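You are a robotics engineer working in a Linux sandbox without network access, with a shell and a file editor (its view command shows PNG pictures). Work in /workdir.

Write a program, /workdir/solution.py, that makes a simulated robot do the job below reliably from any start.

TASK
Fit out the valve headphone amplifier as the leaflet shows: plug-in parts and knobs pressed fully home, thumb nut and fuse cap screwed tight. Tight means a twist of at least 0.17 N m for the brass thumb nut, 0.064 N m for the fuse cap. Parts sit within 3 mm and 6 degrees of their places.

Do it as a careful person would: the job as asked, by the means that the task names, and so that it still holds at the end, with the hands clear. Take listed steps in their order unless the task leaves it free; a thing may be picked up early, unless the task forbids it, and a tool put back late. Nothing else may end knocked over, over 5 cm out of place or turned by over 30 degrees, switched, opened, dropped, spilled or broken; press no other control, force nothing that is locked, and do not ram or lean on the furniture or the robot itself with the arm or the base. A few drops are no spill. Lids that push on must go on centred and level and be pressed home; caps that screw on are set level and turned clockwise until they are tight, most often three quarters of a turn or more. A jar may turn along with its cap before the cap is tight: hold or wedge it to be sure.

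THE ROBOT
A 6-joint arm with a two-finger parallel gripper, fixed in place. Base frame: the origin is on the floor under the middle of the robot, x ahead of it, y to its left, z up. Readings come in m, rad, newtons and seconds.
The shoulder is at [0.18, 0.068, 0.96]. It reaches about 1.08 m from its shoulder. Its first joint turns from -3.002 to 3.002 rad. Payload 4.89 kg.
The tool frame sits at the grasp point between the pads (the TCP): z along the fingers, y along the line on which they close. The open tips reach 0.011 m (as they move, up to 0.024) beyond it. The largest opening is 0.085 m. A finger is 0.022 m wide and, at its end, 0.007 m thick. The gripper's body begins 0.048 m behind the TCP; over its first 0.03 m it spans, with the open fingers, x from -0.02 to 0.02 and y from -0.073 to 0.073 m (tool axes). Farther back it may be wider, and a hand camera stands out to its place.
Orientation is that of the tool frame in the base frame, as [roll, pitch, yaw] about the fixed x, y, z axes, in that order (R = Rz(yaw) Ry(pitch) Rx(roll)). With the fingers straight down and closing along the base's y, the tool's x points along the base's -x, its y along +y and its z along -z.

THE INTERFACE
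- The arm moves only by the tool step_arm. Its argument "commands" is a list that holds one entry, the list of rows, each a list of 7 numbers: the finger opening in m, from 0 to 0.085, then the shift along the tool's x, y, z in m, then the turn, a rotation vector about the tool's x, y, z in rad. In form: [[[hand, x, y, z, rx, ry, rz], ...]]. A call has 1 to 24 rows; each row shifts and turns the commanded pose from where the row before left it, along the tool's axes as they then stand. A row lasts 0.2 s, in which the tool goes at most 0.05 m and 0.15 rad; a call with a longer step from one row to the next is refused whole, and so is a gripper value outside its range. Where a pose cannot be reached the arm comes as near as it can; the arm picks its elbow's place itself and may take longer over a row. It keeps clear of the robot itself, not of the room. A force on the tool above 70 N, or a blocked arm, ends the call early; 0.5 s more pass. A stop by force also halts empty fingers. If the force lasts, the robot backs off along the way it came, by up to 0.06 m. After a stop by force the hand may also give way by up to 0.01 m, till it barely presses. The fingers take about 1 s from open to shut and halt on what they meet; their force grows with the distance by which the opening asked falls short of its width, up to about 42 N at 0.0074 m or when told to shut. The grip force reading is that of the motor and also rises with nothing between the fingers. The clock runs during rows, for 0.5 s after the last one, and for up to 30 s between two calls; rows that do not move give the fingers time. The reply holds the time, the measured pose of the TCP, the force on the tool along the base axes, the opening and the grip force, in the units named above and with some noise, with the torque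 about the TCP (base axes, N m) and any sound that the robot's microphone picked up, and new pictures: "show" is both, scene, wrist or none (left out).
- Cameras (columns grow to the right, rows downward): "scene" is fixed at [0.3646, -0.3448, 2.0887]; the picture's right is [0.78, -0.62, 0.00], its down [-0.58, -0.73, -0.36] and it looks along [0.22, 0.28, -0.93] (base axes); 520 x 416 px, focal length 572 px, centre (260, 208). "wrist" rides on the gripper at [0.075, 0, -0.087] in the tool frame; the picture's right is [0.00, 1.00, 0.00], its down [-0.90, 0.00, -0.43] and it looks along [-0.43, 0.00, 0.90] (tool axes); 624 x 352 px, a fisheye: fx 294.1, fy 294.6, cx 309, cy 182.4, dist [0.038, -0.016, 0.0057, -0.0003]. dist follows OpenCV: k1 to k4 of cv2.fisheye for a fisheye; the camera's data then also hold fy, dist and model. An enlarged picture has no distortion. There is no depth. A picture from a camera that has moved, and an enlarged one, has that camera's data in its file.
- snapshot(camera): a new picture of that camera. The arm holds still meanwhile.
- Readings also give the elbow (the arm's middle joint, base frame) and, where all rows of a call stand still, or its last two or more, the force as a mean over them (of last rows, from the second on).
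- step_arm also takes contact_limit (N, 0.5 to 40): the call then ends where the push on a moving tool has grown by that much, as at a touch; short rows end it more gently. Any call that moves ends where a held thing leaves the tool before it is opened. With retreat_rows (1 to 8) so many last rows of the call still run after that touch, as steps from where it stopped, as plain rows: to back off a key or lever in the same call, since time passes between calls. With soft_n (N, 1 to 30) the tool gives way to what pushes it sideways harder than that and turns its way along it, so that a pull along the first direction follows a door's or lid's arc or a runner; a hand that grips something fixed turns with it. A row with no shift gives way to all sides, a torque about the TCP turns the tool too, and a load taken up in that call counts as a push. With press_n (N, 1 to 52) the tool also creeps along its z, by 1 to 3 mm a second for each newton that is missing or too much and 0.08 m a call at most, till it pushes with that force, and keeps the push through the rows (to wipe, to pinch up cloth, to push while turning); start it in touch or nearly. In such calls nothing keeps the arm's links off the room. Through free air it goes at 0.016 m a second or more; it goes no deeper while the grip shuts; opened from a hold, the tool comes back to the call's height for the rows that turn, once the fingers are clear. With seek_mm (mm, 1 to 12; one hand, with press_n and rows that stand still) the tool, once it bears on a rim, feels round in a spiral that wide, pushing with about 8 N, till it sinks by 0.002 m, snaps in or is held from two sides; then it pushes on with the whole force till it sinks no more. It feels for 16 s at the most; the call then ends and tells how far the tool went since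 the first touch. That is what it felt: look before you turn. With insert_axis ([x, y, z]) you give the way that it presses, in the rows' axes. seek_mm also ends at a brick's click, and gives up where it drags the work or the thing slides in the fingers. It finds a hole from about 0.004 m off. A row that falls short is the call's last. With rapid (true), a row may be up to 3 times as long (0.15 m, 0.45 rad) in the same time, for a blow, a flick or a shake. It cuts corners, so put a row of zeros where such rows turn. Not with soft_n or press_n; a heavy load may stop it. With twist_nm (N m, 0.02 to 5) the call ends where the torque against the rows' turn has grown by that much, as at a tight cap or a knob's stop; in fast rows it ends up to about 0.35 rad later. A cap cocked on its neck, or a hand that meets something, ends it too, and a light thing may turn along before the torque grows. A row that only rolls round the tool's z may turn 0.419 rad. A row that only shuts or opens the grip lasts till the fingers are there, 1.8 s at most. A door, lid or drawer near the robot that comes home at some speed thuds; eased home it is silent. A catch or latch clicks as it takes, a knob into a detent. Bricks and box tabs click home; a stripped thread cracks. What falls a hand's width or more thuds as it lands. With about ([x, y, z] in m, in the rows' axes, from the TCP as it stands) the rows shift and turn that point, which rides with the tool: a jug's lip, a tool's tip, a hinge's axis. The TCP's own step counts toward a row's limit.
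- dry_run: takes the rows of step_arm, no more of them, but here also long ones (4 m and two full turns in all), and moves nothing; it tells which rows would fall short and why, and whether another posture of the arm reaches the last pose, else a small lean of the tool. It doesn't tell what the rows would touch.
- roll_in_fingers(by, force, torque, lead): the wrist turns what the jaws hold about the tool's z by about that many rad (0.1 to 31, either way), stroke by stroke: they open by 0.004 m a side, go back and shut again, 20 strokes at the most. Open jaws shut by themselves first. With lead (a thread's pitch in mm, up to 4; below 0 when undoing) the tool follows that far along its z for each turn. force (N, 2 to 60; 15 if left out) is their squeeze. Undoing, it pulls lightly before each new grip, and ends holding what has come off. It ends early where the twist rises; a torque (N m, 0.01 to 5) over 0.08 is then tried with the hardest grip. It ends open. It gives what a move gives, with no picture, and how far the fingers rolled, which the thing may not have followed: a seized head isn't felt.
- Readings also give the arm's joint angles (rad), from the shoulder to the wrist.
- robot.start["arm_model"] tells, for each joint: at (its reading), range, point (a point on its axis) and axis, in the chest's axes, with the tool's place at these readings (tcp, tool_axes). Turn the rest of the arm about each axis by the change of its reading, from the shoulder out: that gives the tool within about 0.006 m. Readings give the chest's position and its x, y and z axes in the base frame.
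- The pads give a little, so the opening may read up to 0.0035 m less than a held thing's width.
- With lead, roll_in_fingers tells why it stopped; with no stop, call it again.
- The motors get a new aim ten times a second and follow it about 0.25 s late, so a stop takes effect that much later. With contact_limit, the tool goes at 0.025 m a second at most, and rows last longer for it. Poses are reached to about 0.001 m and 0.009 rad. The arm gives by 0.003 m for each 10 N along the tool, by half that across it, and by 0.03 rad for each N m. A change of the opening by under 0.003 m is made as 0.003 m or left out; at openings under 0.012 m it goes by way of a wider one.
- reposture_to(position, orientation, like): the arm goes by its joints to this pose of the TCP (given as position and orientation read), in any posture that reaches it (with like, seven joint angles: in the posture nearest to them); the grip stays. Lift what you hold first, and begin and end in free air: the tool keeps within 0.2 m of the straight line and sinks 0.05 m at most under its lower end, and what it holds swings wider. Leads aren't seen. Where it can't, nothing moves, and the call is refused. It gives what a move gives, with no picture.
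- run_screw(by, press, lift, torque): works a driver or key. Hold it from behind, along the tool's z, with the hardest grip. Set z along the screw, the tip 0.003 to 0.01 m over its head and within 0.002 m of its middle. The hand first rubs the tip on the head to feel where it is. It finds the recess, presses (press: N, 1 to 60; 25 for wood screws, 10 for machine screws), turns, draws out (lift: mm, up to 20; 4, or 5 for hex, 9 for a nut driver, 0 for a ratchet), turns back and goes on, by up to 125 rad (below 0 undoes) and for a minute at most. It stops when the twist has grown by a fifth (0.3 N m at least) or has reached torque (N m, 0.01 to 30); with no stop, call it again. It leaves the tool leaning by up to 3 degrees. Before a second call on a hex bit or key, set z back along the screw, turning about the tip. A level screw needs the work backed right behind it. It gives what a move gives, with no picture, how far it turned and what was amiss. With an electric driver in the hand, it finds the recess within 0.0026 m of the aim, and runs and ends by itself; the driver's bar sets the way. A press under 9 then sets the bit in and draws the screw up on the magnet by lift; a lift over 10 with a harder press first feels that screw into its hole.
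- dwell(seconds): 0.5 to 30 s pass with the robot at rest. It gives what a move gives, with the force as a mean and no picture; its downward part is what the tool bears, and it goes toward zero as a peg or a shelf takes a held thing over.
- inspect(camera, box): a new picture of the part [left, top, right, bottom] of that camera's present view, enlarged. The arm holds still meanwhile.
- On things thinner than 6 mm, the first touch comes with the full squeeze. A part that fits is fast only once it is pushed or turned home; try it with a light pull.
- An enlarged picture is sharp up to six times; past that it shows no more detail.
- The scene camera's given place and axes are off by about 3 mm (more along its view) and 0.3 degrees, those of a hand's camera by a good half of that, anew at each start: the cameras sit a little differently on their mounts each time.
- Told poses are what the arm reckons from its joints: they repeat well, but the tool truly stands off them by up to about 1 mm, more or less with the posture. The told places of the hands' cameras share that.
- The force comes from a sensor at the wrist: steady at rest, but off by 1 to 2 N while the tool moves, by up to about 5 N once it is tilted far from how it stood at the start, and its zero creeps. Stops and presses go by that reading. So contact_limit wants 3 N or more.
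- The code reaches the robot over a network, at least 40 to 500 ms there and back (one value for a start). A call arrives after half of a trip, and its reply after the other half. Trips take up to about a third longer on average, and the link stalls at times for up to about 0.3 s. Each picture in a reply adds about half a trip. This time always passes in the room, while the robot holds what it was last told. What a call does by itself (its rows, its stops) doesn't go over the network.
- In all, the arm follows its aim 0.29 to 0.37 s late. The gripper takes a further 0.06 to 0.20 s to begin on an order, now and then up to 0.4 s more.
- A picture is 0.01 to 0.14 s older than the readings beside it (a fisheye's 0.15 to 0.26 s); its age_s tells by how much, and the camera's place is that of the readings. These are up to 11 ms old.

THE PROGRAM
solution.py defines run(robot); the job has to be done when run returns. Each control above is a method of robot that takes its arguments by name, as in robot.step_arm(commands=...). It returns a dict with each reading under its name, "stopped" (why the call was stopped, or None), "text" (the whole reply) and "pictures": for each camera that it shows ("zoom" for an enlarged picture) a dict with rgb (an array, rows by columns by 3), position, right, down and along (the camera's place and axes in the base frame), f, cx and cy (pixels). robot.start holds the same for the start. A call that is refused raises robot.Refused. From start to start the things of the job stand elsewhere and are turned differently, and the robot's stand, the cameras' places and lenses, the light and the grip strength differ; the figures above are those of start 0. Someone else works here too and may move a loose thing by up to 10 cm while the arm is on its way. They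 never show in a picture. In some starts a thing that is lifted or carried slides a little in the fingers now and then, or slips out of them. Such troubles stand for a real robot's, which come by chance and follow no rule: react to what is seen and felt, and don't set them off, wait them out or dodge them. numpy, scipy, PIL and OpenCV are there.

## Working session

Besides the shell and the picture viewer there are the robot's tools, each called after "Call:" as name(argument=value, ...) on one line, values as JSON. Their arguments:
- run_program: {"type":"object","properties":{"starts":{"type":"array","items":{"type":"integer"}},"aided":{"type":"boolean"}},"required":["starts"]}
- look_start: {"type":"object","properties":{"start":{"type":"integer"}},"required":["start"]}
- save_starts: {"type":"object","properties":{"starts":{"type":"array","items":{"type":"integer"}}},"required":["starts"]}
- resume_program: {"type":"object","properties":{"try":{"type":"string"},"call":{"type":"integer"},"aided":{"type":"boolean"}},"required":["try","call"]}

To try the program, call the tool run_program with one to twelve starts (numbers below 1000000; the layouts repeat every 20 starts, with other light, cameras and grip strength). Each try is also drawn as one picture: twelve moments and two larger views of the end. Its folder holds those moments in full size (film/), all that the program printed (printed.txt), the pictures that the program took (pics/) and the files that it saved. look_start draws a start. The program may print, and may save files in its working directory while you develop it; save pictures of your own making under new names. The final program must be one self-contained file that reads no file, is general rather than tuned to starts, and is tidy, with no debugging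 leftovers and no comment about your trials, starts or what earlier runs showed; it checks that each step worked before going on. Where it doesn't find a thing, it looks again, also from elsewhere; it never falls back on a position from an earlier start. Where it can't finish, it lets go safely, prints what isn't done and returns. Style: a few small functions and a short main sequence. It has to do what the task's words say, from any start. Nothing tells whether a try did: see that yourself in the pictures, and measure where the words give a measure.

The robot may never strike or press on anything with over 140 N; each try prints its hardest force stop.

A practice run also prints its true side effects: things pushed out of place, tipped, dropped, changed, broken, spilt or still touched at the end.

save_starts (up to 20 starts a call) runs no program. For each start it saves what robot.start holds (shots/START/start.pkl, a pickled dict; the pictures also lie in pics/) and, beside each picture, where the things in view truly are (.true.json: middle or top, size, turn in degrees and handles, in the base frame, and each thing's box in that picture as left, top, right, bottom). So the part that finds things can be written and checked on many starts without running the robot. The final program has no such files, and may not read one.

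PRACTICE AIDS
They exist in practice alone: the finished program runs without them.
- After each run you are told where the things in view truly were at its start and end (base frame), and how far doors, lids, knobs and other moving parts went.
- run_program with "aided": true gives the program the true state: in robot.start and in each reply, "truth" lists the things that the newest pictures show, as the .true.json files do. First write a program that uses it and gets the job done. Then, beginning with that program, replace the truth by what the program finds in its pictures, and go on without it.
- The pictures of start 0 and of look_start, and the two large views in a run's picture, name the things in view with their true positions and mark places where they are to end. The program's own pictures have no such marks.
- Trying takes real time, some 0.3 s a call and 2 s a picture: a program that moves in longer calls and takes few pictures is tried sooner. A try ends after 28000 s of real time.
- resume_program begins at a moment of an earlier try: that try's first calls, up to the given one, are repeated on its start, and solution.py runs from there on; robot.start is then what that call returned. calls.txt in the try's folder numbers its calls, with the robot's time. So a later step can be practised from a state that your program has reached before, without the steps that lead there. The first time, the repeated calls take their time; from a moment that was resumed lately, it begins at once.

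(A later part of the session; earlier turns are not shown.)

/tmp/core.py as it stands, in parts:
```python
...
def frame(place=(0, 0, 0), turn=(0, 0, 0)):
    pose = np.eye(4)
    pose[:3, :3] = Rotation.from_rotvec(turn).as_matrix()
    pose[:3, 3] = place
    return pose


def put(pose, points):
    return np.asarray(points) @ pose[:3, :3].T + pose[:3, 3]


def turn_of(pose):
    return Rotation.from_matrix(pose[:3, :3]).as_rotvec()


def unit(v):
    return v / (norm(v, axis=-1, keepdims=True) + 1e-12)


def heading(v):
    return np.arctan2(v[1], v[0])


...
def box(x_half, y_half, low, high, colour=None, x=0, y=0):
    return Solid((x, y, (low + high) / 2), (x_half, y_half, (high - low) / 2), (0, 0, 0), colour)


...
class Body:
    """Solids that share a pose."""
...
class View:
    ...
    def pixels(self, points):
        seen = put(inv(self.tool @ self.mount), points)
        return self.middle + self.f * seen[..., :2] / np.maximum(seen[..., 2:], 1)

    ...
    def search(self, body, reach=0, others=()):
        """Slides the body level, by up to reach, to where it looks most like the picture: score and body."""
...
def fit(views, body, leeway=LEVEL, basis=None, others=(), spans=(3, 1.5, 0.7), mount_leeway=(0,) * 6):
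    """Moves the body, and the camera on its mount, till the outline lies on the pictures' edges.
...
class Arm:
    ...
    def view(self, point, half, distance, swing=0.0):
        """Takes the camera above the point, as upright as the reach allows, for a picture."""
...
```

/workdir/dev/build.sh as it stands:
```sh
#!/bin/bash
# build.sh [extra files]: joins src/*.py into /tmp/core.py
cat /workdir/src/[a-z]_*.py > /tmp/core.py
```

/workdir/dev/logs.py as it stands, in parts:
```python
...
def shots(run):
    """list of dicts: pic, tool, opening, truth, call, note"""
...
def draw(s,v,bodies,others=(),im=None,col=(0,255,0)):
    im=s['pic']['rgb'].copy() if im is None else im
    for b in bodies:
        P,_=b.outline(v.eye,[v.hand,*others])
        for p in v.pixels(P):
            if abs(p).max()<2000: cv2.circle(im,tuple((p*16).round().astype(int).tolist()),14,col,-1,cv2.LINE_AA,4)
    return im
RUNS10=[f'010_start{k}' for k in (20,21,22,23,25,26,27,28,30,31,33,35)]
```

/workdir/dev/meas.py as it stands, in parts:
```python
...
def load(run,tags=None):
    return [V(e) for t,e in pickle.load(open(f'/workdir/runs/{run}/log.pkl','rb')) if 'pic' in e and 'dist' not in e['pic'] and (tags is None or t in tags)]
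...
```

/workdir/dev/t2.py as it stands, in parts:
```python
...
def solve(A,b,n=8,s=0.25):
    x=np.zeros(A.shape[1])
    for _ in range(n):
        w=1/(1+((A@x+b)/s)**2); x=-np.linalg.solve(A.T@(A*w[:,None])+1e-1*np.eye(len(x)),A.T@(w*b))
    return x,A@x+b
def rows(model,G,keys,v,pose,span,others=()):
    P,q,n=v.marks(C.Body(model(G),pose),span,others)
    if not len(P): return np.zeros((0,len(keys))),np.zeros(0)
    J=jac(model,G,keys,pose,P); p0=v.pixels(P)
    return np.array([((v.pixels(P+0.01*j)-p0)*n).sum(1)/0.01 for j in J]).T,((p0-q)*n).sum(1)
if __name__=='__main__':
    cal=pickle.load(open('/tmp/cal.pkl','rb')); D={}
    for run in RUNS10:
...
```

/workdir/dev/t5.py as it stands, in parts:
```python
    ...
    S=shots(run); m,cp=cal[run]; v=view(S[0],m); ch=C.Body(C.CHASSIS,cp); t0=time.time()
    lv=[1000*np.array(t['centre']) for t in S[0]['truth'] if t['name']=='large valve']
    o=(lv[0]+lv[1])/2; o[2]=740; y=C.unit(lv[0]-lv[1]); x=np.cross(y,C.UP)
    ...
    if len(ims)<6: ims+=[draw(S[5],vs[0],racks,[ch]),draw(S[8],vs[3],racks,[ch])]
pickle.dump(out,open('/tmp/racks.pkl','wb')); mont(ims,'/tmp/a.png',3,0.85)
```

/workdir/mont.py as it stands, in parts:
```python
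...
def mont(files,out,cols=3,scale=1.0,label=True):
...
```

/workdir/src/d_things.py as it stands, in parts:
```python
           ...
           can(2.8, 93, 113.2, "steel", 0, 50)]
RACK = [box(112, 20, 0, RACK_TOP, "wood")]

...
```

View /tmp/a.png

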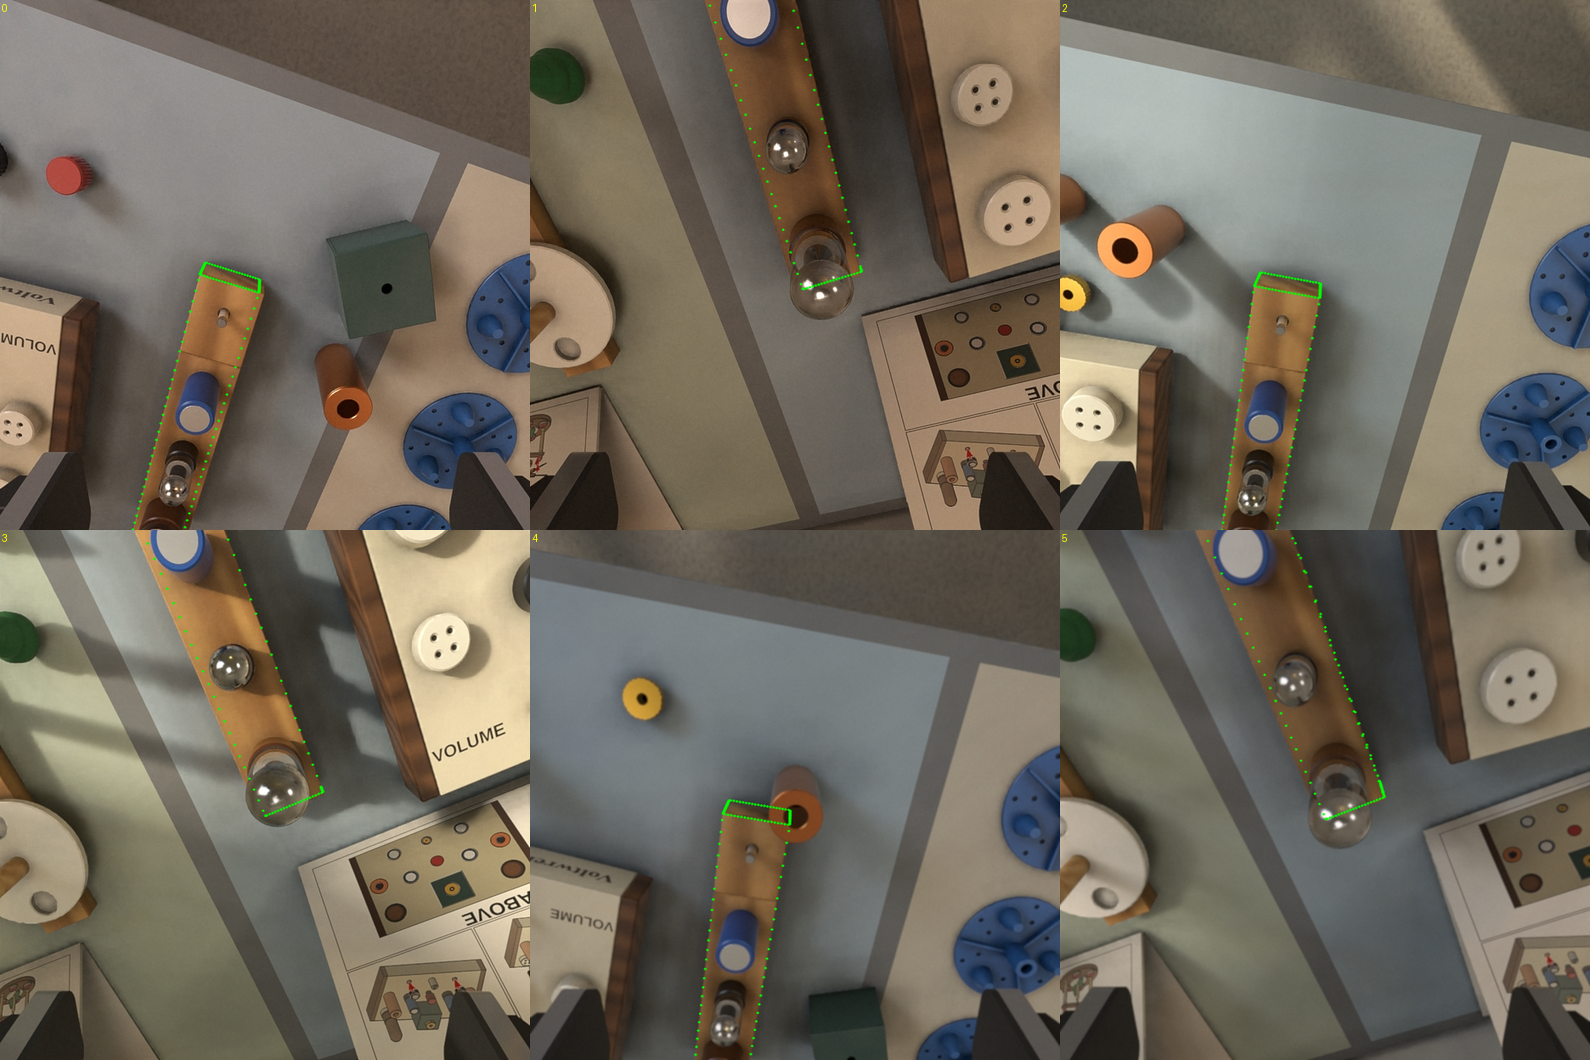

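```bash
cd /workdir/dev; cat > t6.py <<'E'
from t2 import *
cal=pickle.load(open('/tmp/cal.pkl','rb')); RK=pickle.load(open('/tmp/racks.pkl','rb')); ims=[]
model=lambda g:[box(g['l'],g['w'],0,g['h'],'wood')]
for run in RUNS10[:8]:
    S=shots(run); m,cp=cal[run]; ch=C.Body(C.CHASSIS,cp); vs=[view(s,m) for s in S]
    lv=[1000*np.array(t['centre']) for t in S[0]['truth'] if t['name']=='large valve']
    o=(lv[0]+lv[1])/2; o[2]=740; y=C.unit(lv[0]-lv[1]); x=np.cross(y,C.UP)
    if x@o<0: x,y=-x,-y
    B=C.frame(o,C.heading(x)*C.UP); Bi=np.linalg.inv(B)
    parts=[b for b in map(body_of,S[0]['truth']) if b is not None]
    for side in(1,-1):
        G=dict(l=112,w=22.5,h=34); pose=B@C.frame((-84,side*215,0)); keys=list(G)
        for span in(4,3,2,1.5,1,0.7):
            pose=C.fit(vs,C.Body(model(G),pose),others=parts,spans=(span,)).pose
            R=[rows(model,G,keys,v,pose,span,parts) for v in vs]; x,r=solve(np.vstack([a for a,b in R]),np.concatenate([b for a,b in R]),s=span/3)
            for k,dx in zip(keys,x): G[k]+=dx
        print(run,side,(Bi@pose)[:3,3],'%.2f'%np.degrees(C.turn_of(Bi@pose)[2]),{k:round(float(G[k]),1) for k in keys},[(C.put(np.linalg.inv(pose),b.place)[:2].round(1).tolist()) for b in parts if b.kind and b.kind.rest and abs(C.put(np.linalg.inv(pose),b.place)[1])<10])
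E
python3 t6.py
```

```text
010_start20 1 [-82.08 214.6    0.  ] -0.05 {'l': 113.0, 'w': 21.9, 'h': 33.7} [[-92.9, 0.3], [82.1, 0.5], [22.1, 0.4], [-35.9, 0.4]]
010_start20 -1 [ -82.37 -215.95    0.  ] -0.19 {'l': 112.6, 'w': 21.9, 'h': 33.8} [[82.4, 1.2], [22.4, 1.0], [-35.6, 0.8], [-92.6, 0.6]]
010_start21 1 [-82.37 214.38   0.  ] -0.05 {'l': 112.9, 'w': 21.7, 'h': 34.3} [[-92.6, 0.5], [82.4, 0.7], [22.4, 0.6], [-35.6, 0.6]]
010_start21 -1 [ -83.02 -216.36    0.  ] -0.18 {'l': 112.8, 'w': 21.9, 'h': 33.8} [[83.0, 1.6], [23.0, 1.4], [-35.0, 1.2], [-92.0, 1.1]]
010_start22 1 [-83.2  214.85   0.  ] 0.02 {'l': 113.0, 'w': 21.8, 'h': 33.7} [[-91.8, 0.2], [83.2, 0.1], [23.2, 0.1], [-34.8, 0.2]]
010_start22 -1 [ -83.47 -215.3     0.  ] -0.09 {'l': 112.7, 'w': 21.9, 'h': 34.1} [[83.5, 0.4], [23.5, 0.3], [-34.5, 0.2], [-91.5, 0.2]]
010_start23 1 [-83.62 215.14   0.  ] 0.16 {'l': 113.0, 'w': 21.7, 'h': 34.0} [[-91.7, 0.1], [83.6, -0.4], [22.8, -0.2], [-35.2, -0.1]]
010_start23 -1 [ -83.47 -215.16    0.  ] 0.00 {'l': 112.7, 'w': 21.9, 'h': 34.4} [[83.5, 0.2], [22.7, 0.2], [-35.3, 0.2], [-91.9, 0.2]]
010_start25 1 [-83.39 216.49   0.  ] 0.10 {'l': 112.8, 'w': 21.4, 'h': 34.7} [[-91.6, -1.3], [83.4, -1.6], [23.4, -1.5], [-34.6, -1.4]]
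010_start25 -1 [ -82.81 -213.74    0.  ] 0.04 {'l': 112.6, 'w': 21.9, 'h': 34.2} [[82.8, -1.3], [22.8, -1.3], [-35.2, -1.2], [-92.2, -1.2]]
010_start26 1 [-83.68 214.79   0.  ] -0.06 {'l': 112.3, 'w': 21.9, 'h': 32.5} [[-91.3, 0.1], [83.7, 0.3], [23.7, 0.2], [-34.3, 0.2]]
010_start26 -1 [ -83.27 -215.32    0.  ] -0.02 {'l': 113.1, 'w': 21.8, 'h': 34.0} [[83.3, 0.4], [23.3, 0.3], [-34.7, 0.3], [-91.7, 0.3]]
010_start27 1 [-82.94 215.48   0.  ] 0.04 {'l': 112.8, 'w': 21.9, 'h': 33.6} [[-91.7, 0.3], [82.9, -0.6], [22.8, 0.2], [-35.1, 0.2]]
010_start27 -1 [ -82.62 -214.73    0.  ] 0.07 {'l': 112.5, 'w': 21.8, 'h': 34.1} [[82.6, -0.3], [23.2, -0.3], [-34.8, -0.2], [-92.0, 0.6]]
010_start28 1 [-83.29 214.52   0.  ] -0.11 {'l': 113.2, 'w': 22.0, 'h': 32.8} [[-92.1, 0.3], [83.3, 0.6], [23.2, -0.2], [-34.8, -0.3]]
010_start28 -1 [ -83.34 -215.81    0.  ] -0.03 {'l': 112.9, 'w': 21.9, 'h': 33.7} [[83.3, 0.9], [23.2, 0.2], [-34.7, 0.1], [-92.0, 0.8]]
```

```bash
cd /workdir; sed -i 's/RACK = \[box(112, 20, 0/RACK = [box(113, 22, 0/' src/d_things.py; dev/build.sh; cat dev/base.py | head -70; cat dev/e6.py; cat runs/008_start4/printed.txt | cut -c1-260 | head -70
```

```text
import numpy as np, pickle, time
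from scipy.spatial.transform import Rotation as Rot
np.set_printoptions(precision=4,suppress=True,linewidth=200)
def rz(a): return Rot.from_rotvec([0,0,a]).as_matrix()
def down(yaw,tilt=0): return rz(yaw)@Rot.from_rotvec([0,-tilt,0]).as_matrix()@np.diag([-1.,1,-1])
class Arm:
    def __init__(s,robot):
        s.robot=robot; s.log=[]; s.take(robot.start); s.hand=s.r['grip_width']; s.hand=min(s.hand,0.085); s.truth={}
    def take(s,r,tag=''):
        s.r=r; s.p=np.array(r['position']); s.R=Rot.from_euler('xyz',r['orientation']).as_matrix()
        s.log.append((tag,r)); return r
    def rows(s,p,R,hand,step=0.045,turn=0.14,n=None):
        rv=Rot.from_matrix(s.R.T@R).as_rotvec(); d=np.asarray(p)-s.p
        n=n or max(1,int(np.ceil(max(np.linalg.norm(d)/step,np.linalg.norm(rv)/turn))))
        out=[];Rk=s.R
        for k in range(n):
            out.append([hand,*(Rk.T@d/n),*(rv/n)]); Rk=Rk@Rot.from_rotvec(rv/n).as_matrix()
        return [[float(v) for v in r] for r in out]
    def go(s,p=None,R=None,hand=None,step=0.045,turn=0.14,still=1,tag='go',n=None,**kw):
        p=s.p if p is None else np.asarray(p,float); R=s.R if R is None else R
        if hand is not None: s.hand=hand
        while True:
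            rows=s.rows(p,R,s.hand,step,turn,n)
            last=len(rows)+still<=24
            rows=(rows+[[s.hand,0,0,0,0,0,0]]*still) if last else rows[:20]
            r=s.take(s.robot.step_arm(commands=[rows],**kw),tag)
            if last or r['stopped']: break
        print(f"{tag}: t={r['t']} p={s.p} err={(s.p-p)*1000} aerr={Rot.from_matrix(s.R@R.T).as_rotvec()} F={r['wrist_force']} M={r['moment']} w={r['grip_width']} g={r['grip_force']} stop={r['stopped']}")
        return r
    def say(s): print('   TEXT',s.r['text'].replace('\n',' | '))
    def look(s,cam='wrist',box=None,tag=''):
        r=s.robot.inspect(camera=cam,box=box) if box is not None else s.robot.snapshot(camera=cam)
        pic=r['pictures']['zoom' if box is not None else cam]
        s.log.append((tag,dict(pic=pic,p=s.p,R=s.R,truth=r.get('truth'),w=s.r['grip_width'],keys=list(r))))
        return r
    def save(s): pickle.dump(s.log,open('log.pkl','wb'))
def things(r,name):
    t=r['truth']
    if isinstance(t,dict): t=t.get('things',sum([v['things'] if isinstance(v,dict) else v for v in t.values() if isinstance(v,(dict,list))],[]))
    return [x for x in t if x['name']==name]
CAM=np.array([0.075,0,-0.087])
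def fish(pic,P):
    q=np.array([pic['right'],pic['down'],pic['along']])@(np.asarray(P)-pic['position'])
    if 'dist' not in pic: return np.array([pic['cx']+pic['f']*q[0]/q[2],pic['cy']+pic['f']*q[1]/q[2]]),q[2]
    r=np.hypot(q[0],q[1]); th=np.arctan2(r,q[2]); k=pic['dist']
    d=th*(1+k[0]*th**2+k[1]*th**4+k[2]*th**6+k[3]*th**8)
    return np.array([pic['cx']+pic['f']*d*q[0]/r,pic['cy']+pic['fy']*d*q[1]/r]),np.linalg.norm(q)
def zoom(a,P,half,tag=''):
    t=0.4449; A=np.array([[0,1,0],[-np.cos(t),0,-np.sin(t)],[-np.sin(t),0,np.cos(t)]])@a.R.T
    w=dict(right=A[0],down=A[1],along=A[2],position=a.p+a.R@CAM,f=294.1,fy=294.6,cx=309,cy=182.4,dist=[0.038,-0.016,0.0057,-0.0003])
    c,d=fish(w,P); h=half/d*w['f']
    box=[max(0,c[0]-h),max(0,c[1]-h),min(624,c[0]+h),min(352,c[1]+h)]
    try: return a.look(box=[int(round(b)) for b in box],tag=tag)
    except Exception as e: print('zoom failed',box,e)
def aim(P,yaw,tilt,dist,off=0.15):
    """tool pose whose camera looks at P from dist; P is off rad above the picture's middle"""
    R=down(yaw,tilt); ang=0.444-off
    return np.asarray(P)-R@(CAM+dist*np.array([-np.sin(ang),0,np.cos(ang)])),R
def tip(w): return np.interp(w,[0,0.012,0.03,0.042,0.056,0.07,0.085],[0.0243,0.0243,0.0236,0.0225,0.0202,0.0165,0.011])
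def short(a):
    t=[l for l in a.r['text'].split('\n') if not l.startswith(('chest','elbow','joint','orientation'))]
    print('   >>',' | '.join(t), )
def still(a,n,tag='still',**kw):
    a.take(a.robot.step_arm(commands=[[[a.hand,0,0,0,0,0,0]]*n],**kw),tag); print(tag,kw); short(a)
def tr(a,name,P,half=0.04):
    r=zoom(a,P,half,name)
    if r and 'truth' in r: print('   TRUTH',[(x['name'],x['centre'],x['yaw'],x['tilt'],x['foot_top_z']) for x in r['truth'] if x['name'] in(name,'amplifier chassis')])
def pick(a,name,xy,tipz,yaw,w,high=0.95):
    R=down(yaw); z=tipz+tip(w)
    a.go([a.p[0],a.p[1],high],tag='up')
def run(robot):
    a=Arm(robot); rng=np.random.default_rng(0)
    a.go([0.65,0,1.05],down(0.3))
    p,R=a.p.copy(),a.R.copy()
    def step(d,rv,n,tag,still=1):
        nonlocal p,R
        rows=[]
        for k in range(n):
            rows.append([0.085,*map(float,R.T@d/n),*map(float,R.T@rv/n)]); p=p+d/n; R=Rot.from_rotvec(rv/n).as_matrix()@R
        a.take(robot.step_arm(commands=[rows+[[0.085,0,0,0,0,0,0]]*still]))
        print(tag,np.round(d*1000,1),np.round(rv*1000,1),'->',np.round((a.p-p)*1000,2),np.round(Rot.from_matrix(a.R@R.T).as_rotvec()*1000,1))
    z=np.zeros(3)
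    for k in range(3): step(z,z,1,'still')
    for k in range(10): step(rng.normal(size=3)*0.02,z,3,'shift')
    for k in range(8): step(np.array([0.0002,0,0]),z,1,'tiny')
    for k in range(6): step(np.array([0,0,-0.002]),z,1,'z')
    for k in range(10): step(z,rng.normal(size=3)*[0.03,0.03,0.1],3,'turn')
    for k in range(8): step(z,np.array([0,0,0.002]),1,'tinyturn')
    for k in range(8): step(z,np.array([0.002,0,0]),1,'tinyturn')
    for k in range(8): step(rng.normal(size=3)*0.02,rng.normal(size=3)*[0.03,0.03,0.1],3,'both',4)
    print(robot.dry_run(commands=[[[0.085,0,0,0.01,0,0,0]]])['text'])
===== capacitor 0
up: t=366.0 p=[ 0.7516 -0.0087  1.0001] err=[-0.1  0.1  0.1] aerr=[-0.0007 -0.0012 -0.    ] F=[-0.5, -0.1, -0.9] M=[-0.01, -0.07, -0.01] w=0.0333 g=0.0 stop=None
over capacitor: t=368.3 p=[0.7024 0.24   0.9994] err=[ 0.4  0.2 -0.6] aerr=[-0.0006 -0.002  -0.0016] F=[-0.7, -0.4, 0.1] M=[0.07, -0.1, -0.01] w=0.0413 g=0.2 stop=None
near: t=370.4 p=[0.7017 0.2397 0.8423] err=[-0.3    -0.1     0.5056] aerr=[-0.     0.    -0.002] F=[-0.7, 0.0, -0.1] M=[0.01, -0.1, -0.02] w=0.0413 g=0.2 stop=None
at: t=371.8 p=[0.7016 0.2396 0.8217] err=[-0.4    -0.2    -0.0944] aerr=[-0.0006 -0.002  -0.0036] F=[-0.5, -0.4, -0.1] M=[0.07, -0.08, -0.02] w=0.0413 g=0.0 stop=None
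shut {}
   >> t: 373.8 | position: [0.7016, 0.2396, 0.822] | wrist_force: [-0.6, -0.5, 0.8] | mean force: [-0.58, -0.35, 0.3] | moment: [0.08, -0.09, -0.01] | grip_width: 0.0248 | grip_force: 32.1
lift: t=375.6 p=[0.7025 0.2396 0.861 ] err=[ 0.5    -0.2    -0.7944] aerr=[0. 0. 0.] F=[0.0, -0.5, -1.0] M=[0.08, 0.02, -0.02] w=0.0248 g=32.9 stop=None
   TRUTH [('amplifier chassis', [0.766, -0.008, 0.797], -88.0, 0, [0.74, 0.854]), ('capacitor', [0.703, 0.239, 0.83], -90.0, 0, [0.801, 0.859]), ('capacitor', [0.702, -0.19, 0.791], -90.0, 0, [0.762, 0.82])]
lift: t=377.7 p=[0.7023 0.2395 1.0005] err=[ 0.3 -0.3  0.5] aerr=[0. 0. 0.] F=[0.0, -0.5, -0.7] M=[0.07, 0.01, -0.03] w=0.0248 g=33.1 stop=None
carry: t=379.7 p=[0.7633 0.0442 0.9995] err=[ 1.0954  0.4001 -0.5   ] aerr=[-0.0019  0.0089  0.    ] F=[-0.5, 0.3, -0.5] M=[-0.03, -0.07, -0.02] w=0.0248 g=32.4 stop=None
hover: t=381.5 p=[0.763  0.0447 0.8795] err=[0.7954 0.9001 0.7056] aerr=[ 0.0038 -0.0059  0.009 ] F=[-0.7, -0.1, -0.2] M=[0.04, -0.09, 0.01] w=0.0248 g=32.2 stop=None
   TRUTH [('amplifier chassis', [0.766, -0.008, 0.797], -88.0, 0, [0.74, 0.854]), ('capacitor', [0.763, 0.045, 0.849], -87.0, 0, [0.82, 0.878]), ('capacitor', [0.702, -0.19, 0.791], -90.0, 0, [0.762, 0.82])]
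hover: t=383.4 p=[0.7618 0.0439 0.8689] err=[-0.4046  0.1001  0.1056] aerr=[-0.0055 -0.0022  0.    ] F=[-0.4, -0.1, -0.2] M=[0.03, -0.06, -0.02] w=0.0248 g=32.5 stop=None
still {'press_n': 8}
   >> t: 385.2 | position: [0.7617, 0.044, 0.8595] | wrist_force: [-3.1, 0.1, 3.3] | mean force: [-1.59, 0.3, 2.8] | moment: [0.13, 0.06, -0.03] | grip_width: 0.0248 | grip_force: 32.5
still {'press_n': 15}
   >> t: 387.0 | position: [0.7618, 0.0439, 0.8569] | wrist_force: [-3.9, -0.2, 13.2] | mean force: [-3.43, -0.09, 10.59] | moment: [0.1, 0.12, -0.05] | grip_width: 0.0248 | grip_force: 32.2
still {'press_n': 22}
   >> t: 388.8 | position: [0.7617, 0.044, 0.8529] | wrist_force: [-7.0, 0.2, 22.1] | mean force: [-5.52, -0.05, 17.67] | moment: [0.13, 0.18, -0.05] | grip_width: 0.0248 | grip_force: 32.4 | heard: snap
still {'press_n': 30}
   >> t: 390.6 | position: [0.7618, 0.0439, 0.8528] | wrist_force: [-8.8, 0.5, 28.4] | mean force: [-8.44, 0.31, 27.97] | moment: [0.12, 0.13, -0.05] | grip_width: 0.0248 | grip_force: 33.1
open {}
   >> t: 393.2 | position: [0.7619, 0.0439, 0.8529] | wrist_force: [-0.4, -0.3, 0.3] | mean force: [-0.71, -0.41, 0.22] | moment: [0.05, -0.03, -0.02] | grip_width: 0.0376 | grip_force: 0.0
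away: t=394.8 p=[0.7618 0.0431 0.8879] err=[ -0.1  -0.8 -15. ] aerr=[0. 0. 0.] F=[-0.3, 0.1, -0.3] M=[-0.01, -0.06, -0.02] w=0.0376 g=0.1 stop=None
   TRUTH [('amplifier chassis', [0.766, -0.008, 0.797], -88.0, 0, [0.74, 0.854]), ('capacitor', [0.762, 0.044, 0.822], -88.0, 1, [0.793, 0.851]), ('capacitor', [0.702, -0.19, 0.791], -90.0, 0, [0.762, 0.82])]
===== capacitor 1
up: t=396.8 p=[0.762  0.043  1.0004] err=[ 0.2 -0.1  0.4] aerr=[0. 0. 0.] F=[-0.3, 0.1, -0.4] M=[-0.01, -0.01, -0.01] w=0.0376 g=0.1 stop=None
over capacitor: t=399.1 p=[ 0.7009 -0.1904  0.9997] err=[-1.1 -0.2 -0.3] aerr=[-0.0006  0.003  -0.0056] F=[-0.4, 0.2, -0.3] M=[-0.01, -0.04, -0.01] w=0.0416 g=0.2 stop=None
near: t=401.1 p=[ 0.7024 -0.189   0.8415] err=[ 0.4     1.2    -0.2944] aerr=[0. 0. 0.] F=[-0.2, 0.4, -0.2] M=[-0.05, -0.02, -0.01] w=0.0416 g=0.1 stop=None
at: t=402.5 p=[ 0.702 -0.191  0.822] err=[ 0.     -0.8     0.2056] aerr=[-0.0006  0.003  -0.0056] F=[-0.7, -0.1, 0.2] M=[0.02, -0.08, -0.04] w=0.0416 g=0.1 stop=None
shut {}
   >> t: 404.3 | position: [0.7021, -0.191, 0.8222] | wrist_force: [-0.1, -0.6, 0.4] | mean force: [-0.28, -0.36, 0.38] | moment: [0.09, -0.01, -0.02] | grip_width: 0.0248 | grip_force: 33.4
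lift: t=406.1 p=[ 0.7015 -0.1897  0.8615] err=[-0.5     0.5    -0.2944] aerr=[0. 0. 0.] F=[-0.7, -0.2, -1.0] M=[0.04, -0.08, -0.05] w=0.0248 g=32.8 stop=None
   TRUTH [('amplifier chassis', [0.766, -0.008, 0.797], -88.0, 0, [0.74, 0.854]), ('capacitor', [0.762, 0.044, 0.822], -88.0, 1, [0.793, 0.851]), ('capacitor', [0.702, -0.19, 0.83], -90.0, 0, [0.801, 0.859])]
lift: t=408.2 p=[ 0.7018 -0.1905  1.0002] err=[-0.2 -0.3  0.2] aerr=[0. 0. 0.] F=[-0.4, -0.1, -0.9] M=[0.03, -0.06, -0.03] w=0.0248 g=32.9 stop=None
carry: t=410.0 p=[ 0.7648 -0.0595  1.0002] err=[-0.9978  0.6381  0.2   ] aerr=[ 0.0038 -0.0069 -0.002 ] F=[-0.5, -0.7, -0.4] M=[0.09, -0.05, -0.02] w=0.0248 g=32.6 stop=None
hover: t=411.8 p=[ 0.765  -0.0607  0.8786] err=[-0.7978 -0.5619 -0.1944] aerr=[-0.0037  0.0019  0.007 ] F=[-0.2, -0.2, -0.7] M=[0.05, -0.04, 0.0] w=0.0248 g=32.9 stop=None
   TRUTH [('amplifier chassis', [0.766, -0.008, 0.797], -88.0, 0, [0.74, 0.854]), ('capacitor', [0.762, 0.044, 0.822], -88.0, 1, [0.793, 0.851]), ('capacitor', [0.765, -0.061, 0.847], -88.0, 0, [0.818, 0.876])]
hover: t=413.7 p=[ 0.7663 -0.0602  0.8695] err=[ 0.5022 -0.0619  0.7056] aerr=[ 0.0057 -0.0018 -0.002 ] F=[-0.4, -0.2, 0.2] M=[0.02, -0.08, 0.0] w=0.0248 g=32.8 stop=None
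still {'press_n': 30, 'seek_mm': 2}
   >> t: 417.9 | position: [0.7661, -0.0607, 0.8531] | wrist_force: [-3.7, 0.1, 3.2] | mean force: [-1.79, 0.36, 9.84] | moment: [0.06, -0.01, -0.01] | grip_width: 0.0248 | grip_force: 33.0 | the tool went since the first touch: [0.0, -0.0004, -0.0079] | heard
open {}
   >> t: 420.1 | position: [0.766, -0.0606, 0.8531] | wrist_force: [-0.3, 0.2, 0.0] | mean force: [-0.4, -0.14, 0.35] | moment: [-0.01, -0.03, 0.0] | grip_width: 0.0376 | grip_force: 0.1
away: t=421.7 p=[ 0.7664 -0.0607  0.9028] err=[ 0.4 -0.1 -0.3] aerr=[0. 0. 0.] F=[0.0, 0.0, -0.6] M=[0.0, 0.02, -0.01] w=0.0376 g=0.1 stop=None
   TRUTH [('amplifier chassis', [0.766, -0.008, 0.797], -88.0, 0, [0.74, 0.854]), ('capacitor', [0.762, 0.044, 0.822], -88.0, 0, [0.793, 0.851]), ('capacitor', [0.766, -0.061, 0.822], -88.0, 0, [0.793, 0.851])]
===== small valve 0
up: t=423.6 p=[ 0.7668 -0.0605  0.9995] err=[ 0.4  0.2 -0.5] aerr=[0. 0. 0.] F=[-0.5, 0.1, -0.8] M=[-0.01, -0.06, -0.01] w=0.0376 g=0.1 stop=None
over small valve: t=426.0 p=[0.7601 0.2395 1.0005] err=[ 0.1 -0.3  0.5] aerr=[0.0006 0.     0.0004] F=[-0.2, -0.5, -0.1] M=[0.05, -0.02, -0.01] w=0.0376 g=0.2 stop=None
near: t=428.0 p=[0.7594 0.2398 0.8484] err=[-0.6   0.    0.45] aerr=[0. 0. 0.] F=[-0.4, 0.0, 0.3] M=[0.01, -0.06, -0.01] w=0.0376 g=0.0 stop=None
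at: t=429.4 p=[0.7609 0.2394 0.8278] err=[ 0.9  -0.4  -0.15] aerr=[ 0.0006 -0.002   0.0004] F=[-0.1, 0.1, -0.1] M=[0.0, -0.01, -0.02] w=0.0376 g=0.1 stop=None
shut {}
   >> t: 431.4 | position: [0.7609, 0.2394, 0.8279] | wrist_force: [0.0, 0.1, 0.3] | mean force: [-0.23, 0.0, 0.14] | moment: [0.01, 0.01, -0.04] | grip_width: 0.0208 | grip_force: 32.8
lift: t=433.4 p=[0.7595 0.24   0.8679] err=[-0.5   0.2  -0.05] aerr=[0. 0. 0.] F=[-0.6, -0.3, -1.2] M=[0.06, -0.09, -0.03] w=0.0208 g=32.4 stop=None
   TRUTH [('amplifier chassis', [0.766, -0.008, 0.797], -88.0, 0, [0.74, 0.854]), ('small valve', [0.759, 0.24, 0.836], -90.0, 0, [0.803, 0.87]), ('small valve', [0.76, -0.19, 0.796], -90.0, 0, [0.763, 0.83])]
lift: t=435.4 p=[0.7603 0.2399 0.9994] err=[ 0.3  0.1 -0.6] aerr=[0. 0. 0.] F=[0.1, 0.0, -0.9] M=[0.0, 0.0, -0.02] w=0.0208 g=32.7 stop=None
carry: t=437.2 p=[0.7543 0.0997 1.0006] err=[0.0267 0.1409 0.6   ] aerr=[-0.0036 -0.0001  0.    ] F=[-0.1, 0.7, -0.7] M=[-0.09, -0.01, -0.01] w=0.0208 g=32.6 stop=None
hover: t=439.0 p=[0.7536 0.1002 0.8841] err=[-0.6733  0.6409  0.15  ] aerr=[-0.0015 -0.0021  0.    ] F=[-0.3, 0.4, 0.2] M=[-0.04, -0.03, 0.0] w=0.0208 g=32.3 stop=None
   TRUTH [('amplifier chassis', [0.766, -0.008, 0.797], -88.0, 0, [0.74, 0.854]), ('small valve', [0.753, 0.1, 0.852], -88.0, 0, [0.819, 0.886]), ('small valve', [0.76, -0.19, 0.796], -90.0, 0, [0.763, 0.83])]
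hover: t=440.9 p=[0.755  0.0995 0.8737] err=[ 0.7267 -0.0591 -0.25  ] aerr=[0.0084 0.0053 0.001 ] F=[0.0, 0.5, -0.1] M=[-0.05, 0.01, -0.02] w=0.0208 g=32.5 stop=None
still {'press_n': 8}
   >> t: 442.7 | position: [0.755, 0.0992, 0.8665] | wrist_force: [-1.1, 0.0, 6.0] | mean force: [-0.46, -0.22, 3.57] | moment: [-0.06, 0.05, 0.01] | grip_width: 0.0208 | grip_force: 32.6
still {'press_n': 15}
   >> t: 444.5 | position: [0.7548, 0.0992, 0.8631] | wrist_force: [-1.0, -0.3, 12.9] | mean force: [-1.1, -0.15, 10.79] | moment: [-0.06, 0.0, 0.02] | grip_width: 0.0208 | grip_force: 32.4
still {'press_n': 22}
   >> t: 446.3 | position: [0.7548, 0.0993, 0.8589] | wrist_force: [-2.9, 0.1, 21.8] | mean force: [-2.5, 0.12, 17.22] | moment: [-0.09, 0.11, 0.01] | grip_width: 0.0208 | grip_force: 32.7 | heard: snap
still {'press_n': 30}
   >> t: 448.1 | position: [0.755, 0.0994, 0.8586] | wrist_force: [-5.1, 0.2, 29.0] | mean force: [-4.73, 0.05, 28.05] | moment: [-0.08, 0.11, 0.0] | grip_width: 0.0208 | grip_force: 32.6
open {}
   >> t: 450.7 | position: [0.755, 0.0994, 0.8586] | wrist_force: [-0.4, 0.4, -0.2] | mean force: [-0.41, 0.15, -0.14] | moment: [-0.03, -0.05, -0.01] | grip_width: 0.0337 | grip_force: 0.1
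```

```bash
cd /workdir/dev; cat > t7.py <<'E'
from logs import *
cal=pickle.load(open('/tmp/cal.pkl','rb')); ims=[]
def benchof(S):
    lv=[1000*np.array(t['centre']) for t in S[0]['truth'] if t['name']=='large valve']
    o=(lv[0]+lv[1])/2; o[2]=740; y=C.unit(lv[0]-lv[1]); x=np.cross(y,C.UP)
    if x@o<0: x,y=-x,-y
    return C.frame(o-83*x,C.heading(x)*C.UP)
if __name__=='__main__':
  for run in RUNS10:
    S=shots(run); m,cp=cal[run]; v=view(S[0],m); B=benchof(S); im=S[0]['pic']['rgb'].copy()
    for Y in(-370,-200,0,200,370):
        p=v.pixels(C.put(B,[[-260,Y,0],[128,Y,0],[128+180,Y,266]])).round().astype(int)
        cv2.polylines(im,[p],False,(255,0,0))
    for X,Z in((128,0),(308,266),(-260,0)):
        cv2.polylines(im,[v.pixels(C.put(B,[[X,-370,Z],[X,370,Z]])).round().astype(int)],False,(255,0,0))
    ims.append(im[60:580])
  mont(ims[:9],'/tmp/a.png',3,0.9)
E
python3 t7.py
```

```text
(no output)
```

View /tmp/a.png

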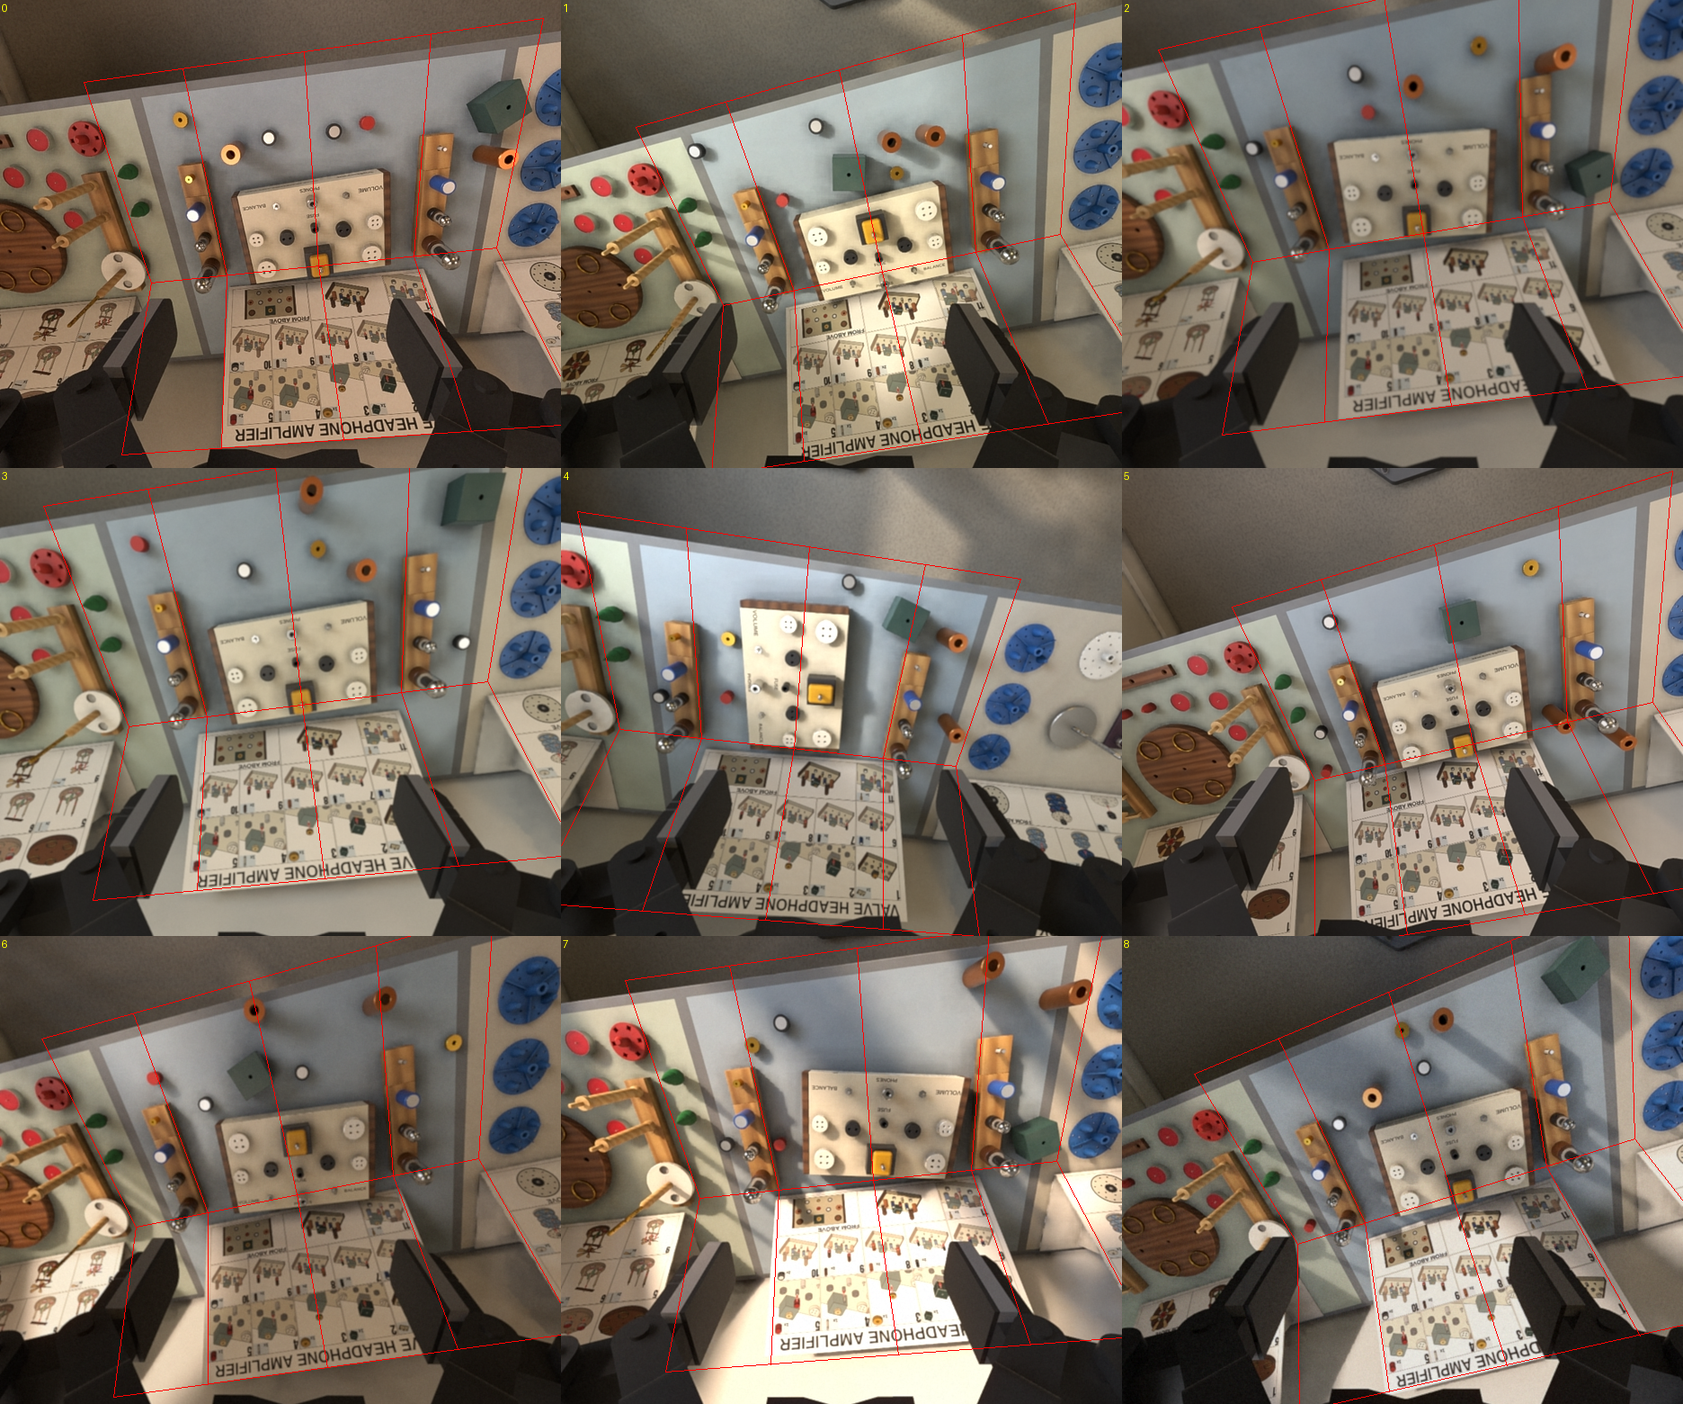

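```bash
cd /workdir/dev; cat > t8.py <<'E'
from t2 import *
from t7 import benchof
cal=pickle.load(open('/tmp/cal.pkl','rb')); ims=[]
model=lambda g:[box(g['l'],g['w'],-0.1,0.1,'white',x=g['l'])]
for run in RUNS10:
    S=shots(run); m,cp=cal[run]; ch=C.Body(C.CHASSIS,cp); vs=[view(s,m) for s in S]; B=benchof(S)
    parts=[b for b in map(body_of,S[0]['truth']) if b is not None]
    G=dict(l=160,w=205); keys=list(G)
    r=[vs[0].search(C.Body(model(G),B@C.frame((140,0,0),(0,0,a))@C.frame(turn=(0,-0.98,0))),80,parts) for a in(-.1,-.05,0,.05,.1)]
    sc,b=max(r,key=lambda x:x[0]); pose=b.pose
    for span in(12,8,6,4,3,2,1.5):
        pose=C.fit(vs,C.Body(model(G),pose),others=parts,spans=(span,),leeway=(20,20,10,0,.2,.2),basis=C.frame(pose[:3,3],C.turn_of(B))).pose
        R=[rows(model,G,keys,v,pose,span,parts) for v in vs]; x,r=solve(np.vstack([a for a,b in R]),np.concatenate([b for a,b in R]),s=span/3)
        for k,dx in zip(keys,x): G[k]+=dx
    Q=np.linalg.inv(B)@pose
    print(run,'%.2f'%sc,(np.linalg.inv(B)@b.pose)[:3,3],Q[:3,3],np.degrees(np.arcsin(Q[2,0])).round(1),np.degrees(C.heading(Q[:3,0])).round(1),{k:round(float(G[k]),1) for k in keys})
    ims.append(draw(S[0],vs[0],[C.Body(model(G),pose)],parts)[200:])
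mont(ims[:9],'/tmp/a.png',3,0.8)
E
python3 t8.py
```

```text
010_start20 0.73 [157.63   5.88   0.  ] [155.81   5.08   5.95] 59.4 -0.3 {'l': 160.0, 'w': 205.7}
010_start21 0.78 [163.88 -23.88   0.  ] [161.79 -25.63   5.43] 59.8 0.3 {'l': 160.0, 'w': 205.4}
010_start22 0.72 [140.    22.39   0.  ] [139.94  22.71   9.87] 52.1 5.5 {'l': 153.1, 'w': 205.7}
010_start23 0.81 [132.07 -15.85   0.  ] [143.48 -18.12  -5.5 ] 61.0 1.0 {'l': 161.2, 'w': 204.8}
010_start25 0.86 [146.09  24.37   0.  ] [141.98  25.06   5.57] 59.8 2.7 {'l': 160.0, 'w': 205.1}
010_start26 0.72 [109.55 -79.16   0.  ] [116.91 -84.51  -6.15] 55.3 -1.4 {'l': 160.0, 'w': 206.6}
010_start27 0.75 [172.76  -8.19   0.  ] [166.05  -4.09   6.5 ] 55.5 -3.5 {'l': 160.0, 'w': 204.9}
010_start28 0.73 [119.95 -12.03   0.  ] [139.46  -3.22  -1.07] 64.4 2.9 {'l': 156.9, 'w': 205.3}
010_start30 0.75 [135.84  -4.16   0.  ] [134.43 -11.05 -12.29] 56.9 4.8 {'l': 162.1, 'w': 206.1}
010_start31 0.68 [131.88 -48.23   0.  ] [128.78 -52.7   -0.61] 57.8 1.4 {'l': 160.8, 'w': 205.2}
010_start33 0.79 [156.06 -24.09   0.  ] [164.52 -30.67   4.38] 60.6 -0.1 {'l': 160.0, 'w': 205.7}
010_start35 0.95 [176.96  30.8    0.  ] [172.34  27.04  -1.29] 61.6 -0.6 {'l': 160.0, 'w': 203.3}
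```

View /tmp/a.png

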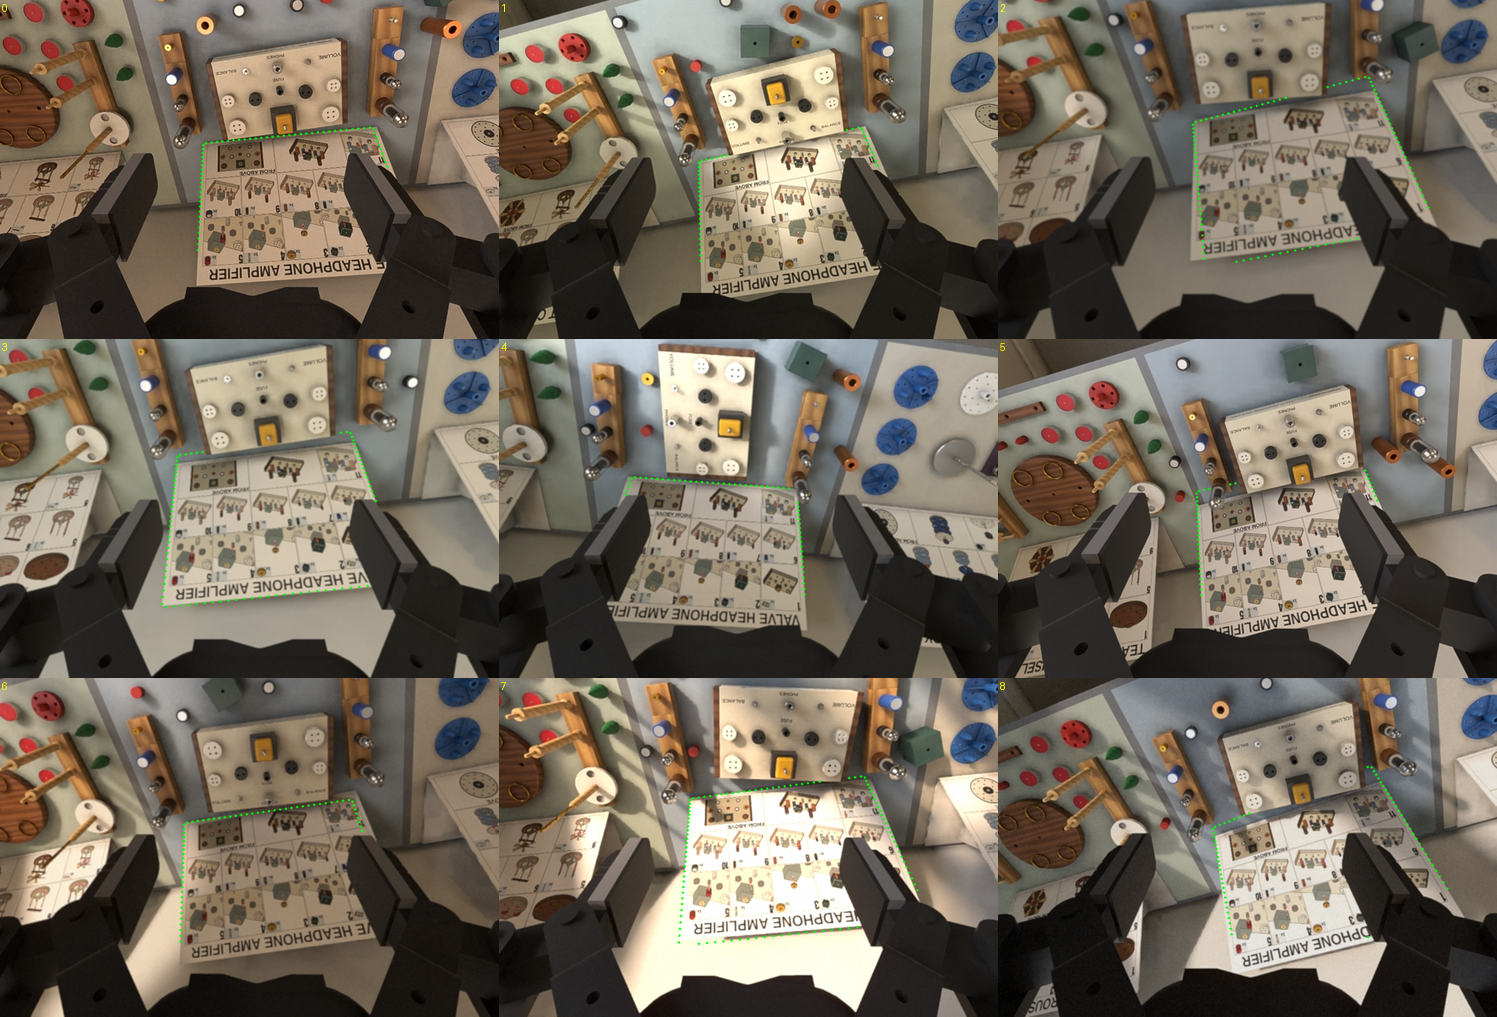

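```bash
cd /workdir/dev; cat > lay.py <<'E'
from logs import *
import json
def layout(k):
    T={}
    for f in glob.glob(f'/workdir/shots/{k}/pics/*.true.json'):
        for t in json.load(open(f))['things']: T[(t['name'],tuple(t['centre']))]=t
    T=list(T.values())
    lv=[1000*np.array(t['centre']) for t in T if t['name']=='large valve']
    o=(lv[0]+lv[1])/2; o[2]=740; y=C.unit(lv[0]-lv[1]); x=np.cross(y,C.UP)
    if x@o<0: x,y=-x,-y
    return T,C.frame(o-83*x,C.heading(x)*C.UP)
if __name__=='__main__':
  for k in range(20):
    try: T,B=layout(k)
    except Exception as e: print(k,e); continue
    out=[]
    for t in T:
        p=C.put(np.linalg.inv(B),1000*np.array(t['centre']))
        if t['foot_top_z'][0]<0.742 and (p[0]>90 or abs(p[1])>290) : out.append((t['name'][-6:],*p[:2].round().astype(int).tolist(),int(np.hypot(1000*t['centre'][0]-60,1000*t['centre'][1]))))
    print(k,len(T),int(np.hypot(B[0,3]-60,B[1,3])),out)
E
python3 lay.py
```

```text
0 16 727 [('screen', -69, 307, 715), (' cover', -144, 306, 647)]
1 16 688 [('g tier', -147, 430, 611)]
2 16 737 [(' cover', 57, 313, 806)]
3 16 704 [('l knob', 40, 303, 757)]
4 16 677 [('screen', 45, 308, 795), ('se cap', 64, -310, 793), ('g tier', -147, 430, 698)]
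5 16 727 [('screen', 19, 310, 817), ('g tier', -147, 430, 737)]
6 15 681 [('screen', 160, 277, 861), ('screen', 93, 165, 775), ('l knob', 12, -306, 787), ('se cap', 105, -328, 879)]
7 16 775 [('mb nut', -99, 310, 652), ('r tree', -112, -330, 836)]
8 16 648 [('screen', -157, 304, 541), (' cover', 67, 303, 749)]
9 16 595 [(' cover', -150, 293, 515)]
10 16 680 [('se cap', 86, -313, 902)]
11 15 697 [(' cover', 45, 316, 779)]
12 16 763 [('screen', -43, 296, 713), ('screen', 138, 310, 894)]
13 16 695 [('screen', 240, 263, 962)]
14 16 654 [(' cover', -174, 291, 501), ('se cap', 161, -267, 893)]
15 16 650 []
16 16 744 [('screen', 104, 301, 980), (' cover', -87, 307, 836)]
17 16 648 [('screen', -46, 310, 645), ('g tier', -148, 430, 615)]
18 16 753 [('screen', -161, 332, 621), ('l knob', 72, 317, 840), ('or hub', -174, -392, 765)]
19 16 681 [('screen', -16, 304, 699), ('l knob', 95, -318, 866)]
```

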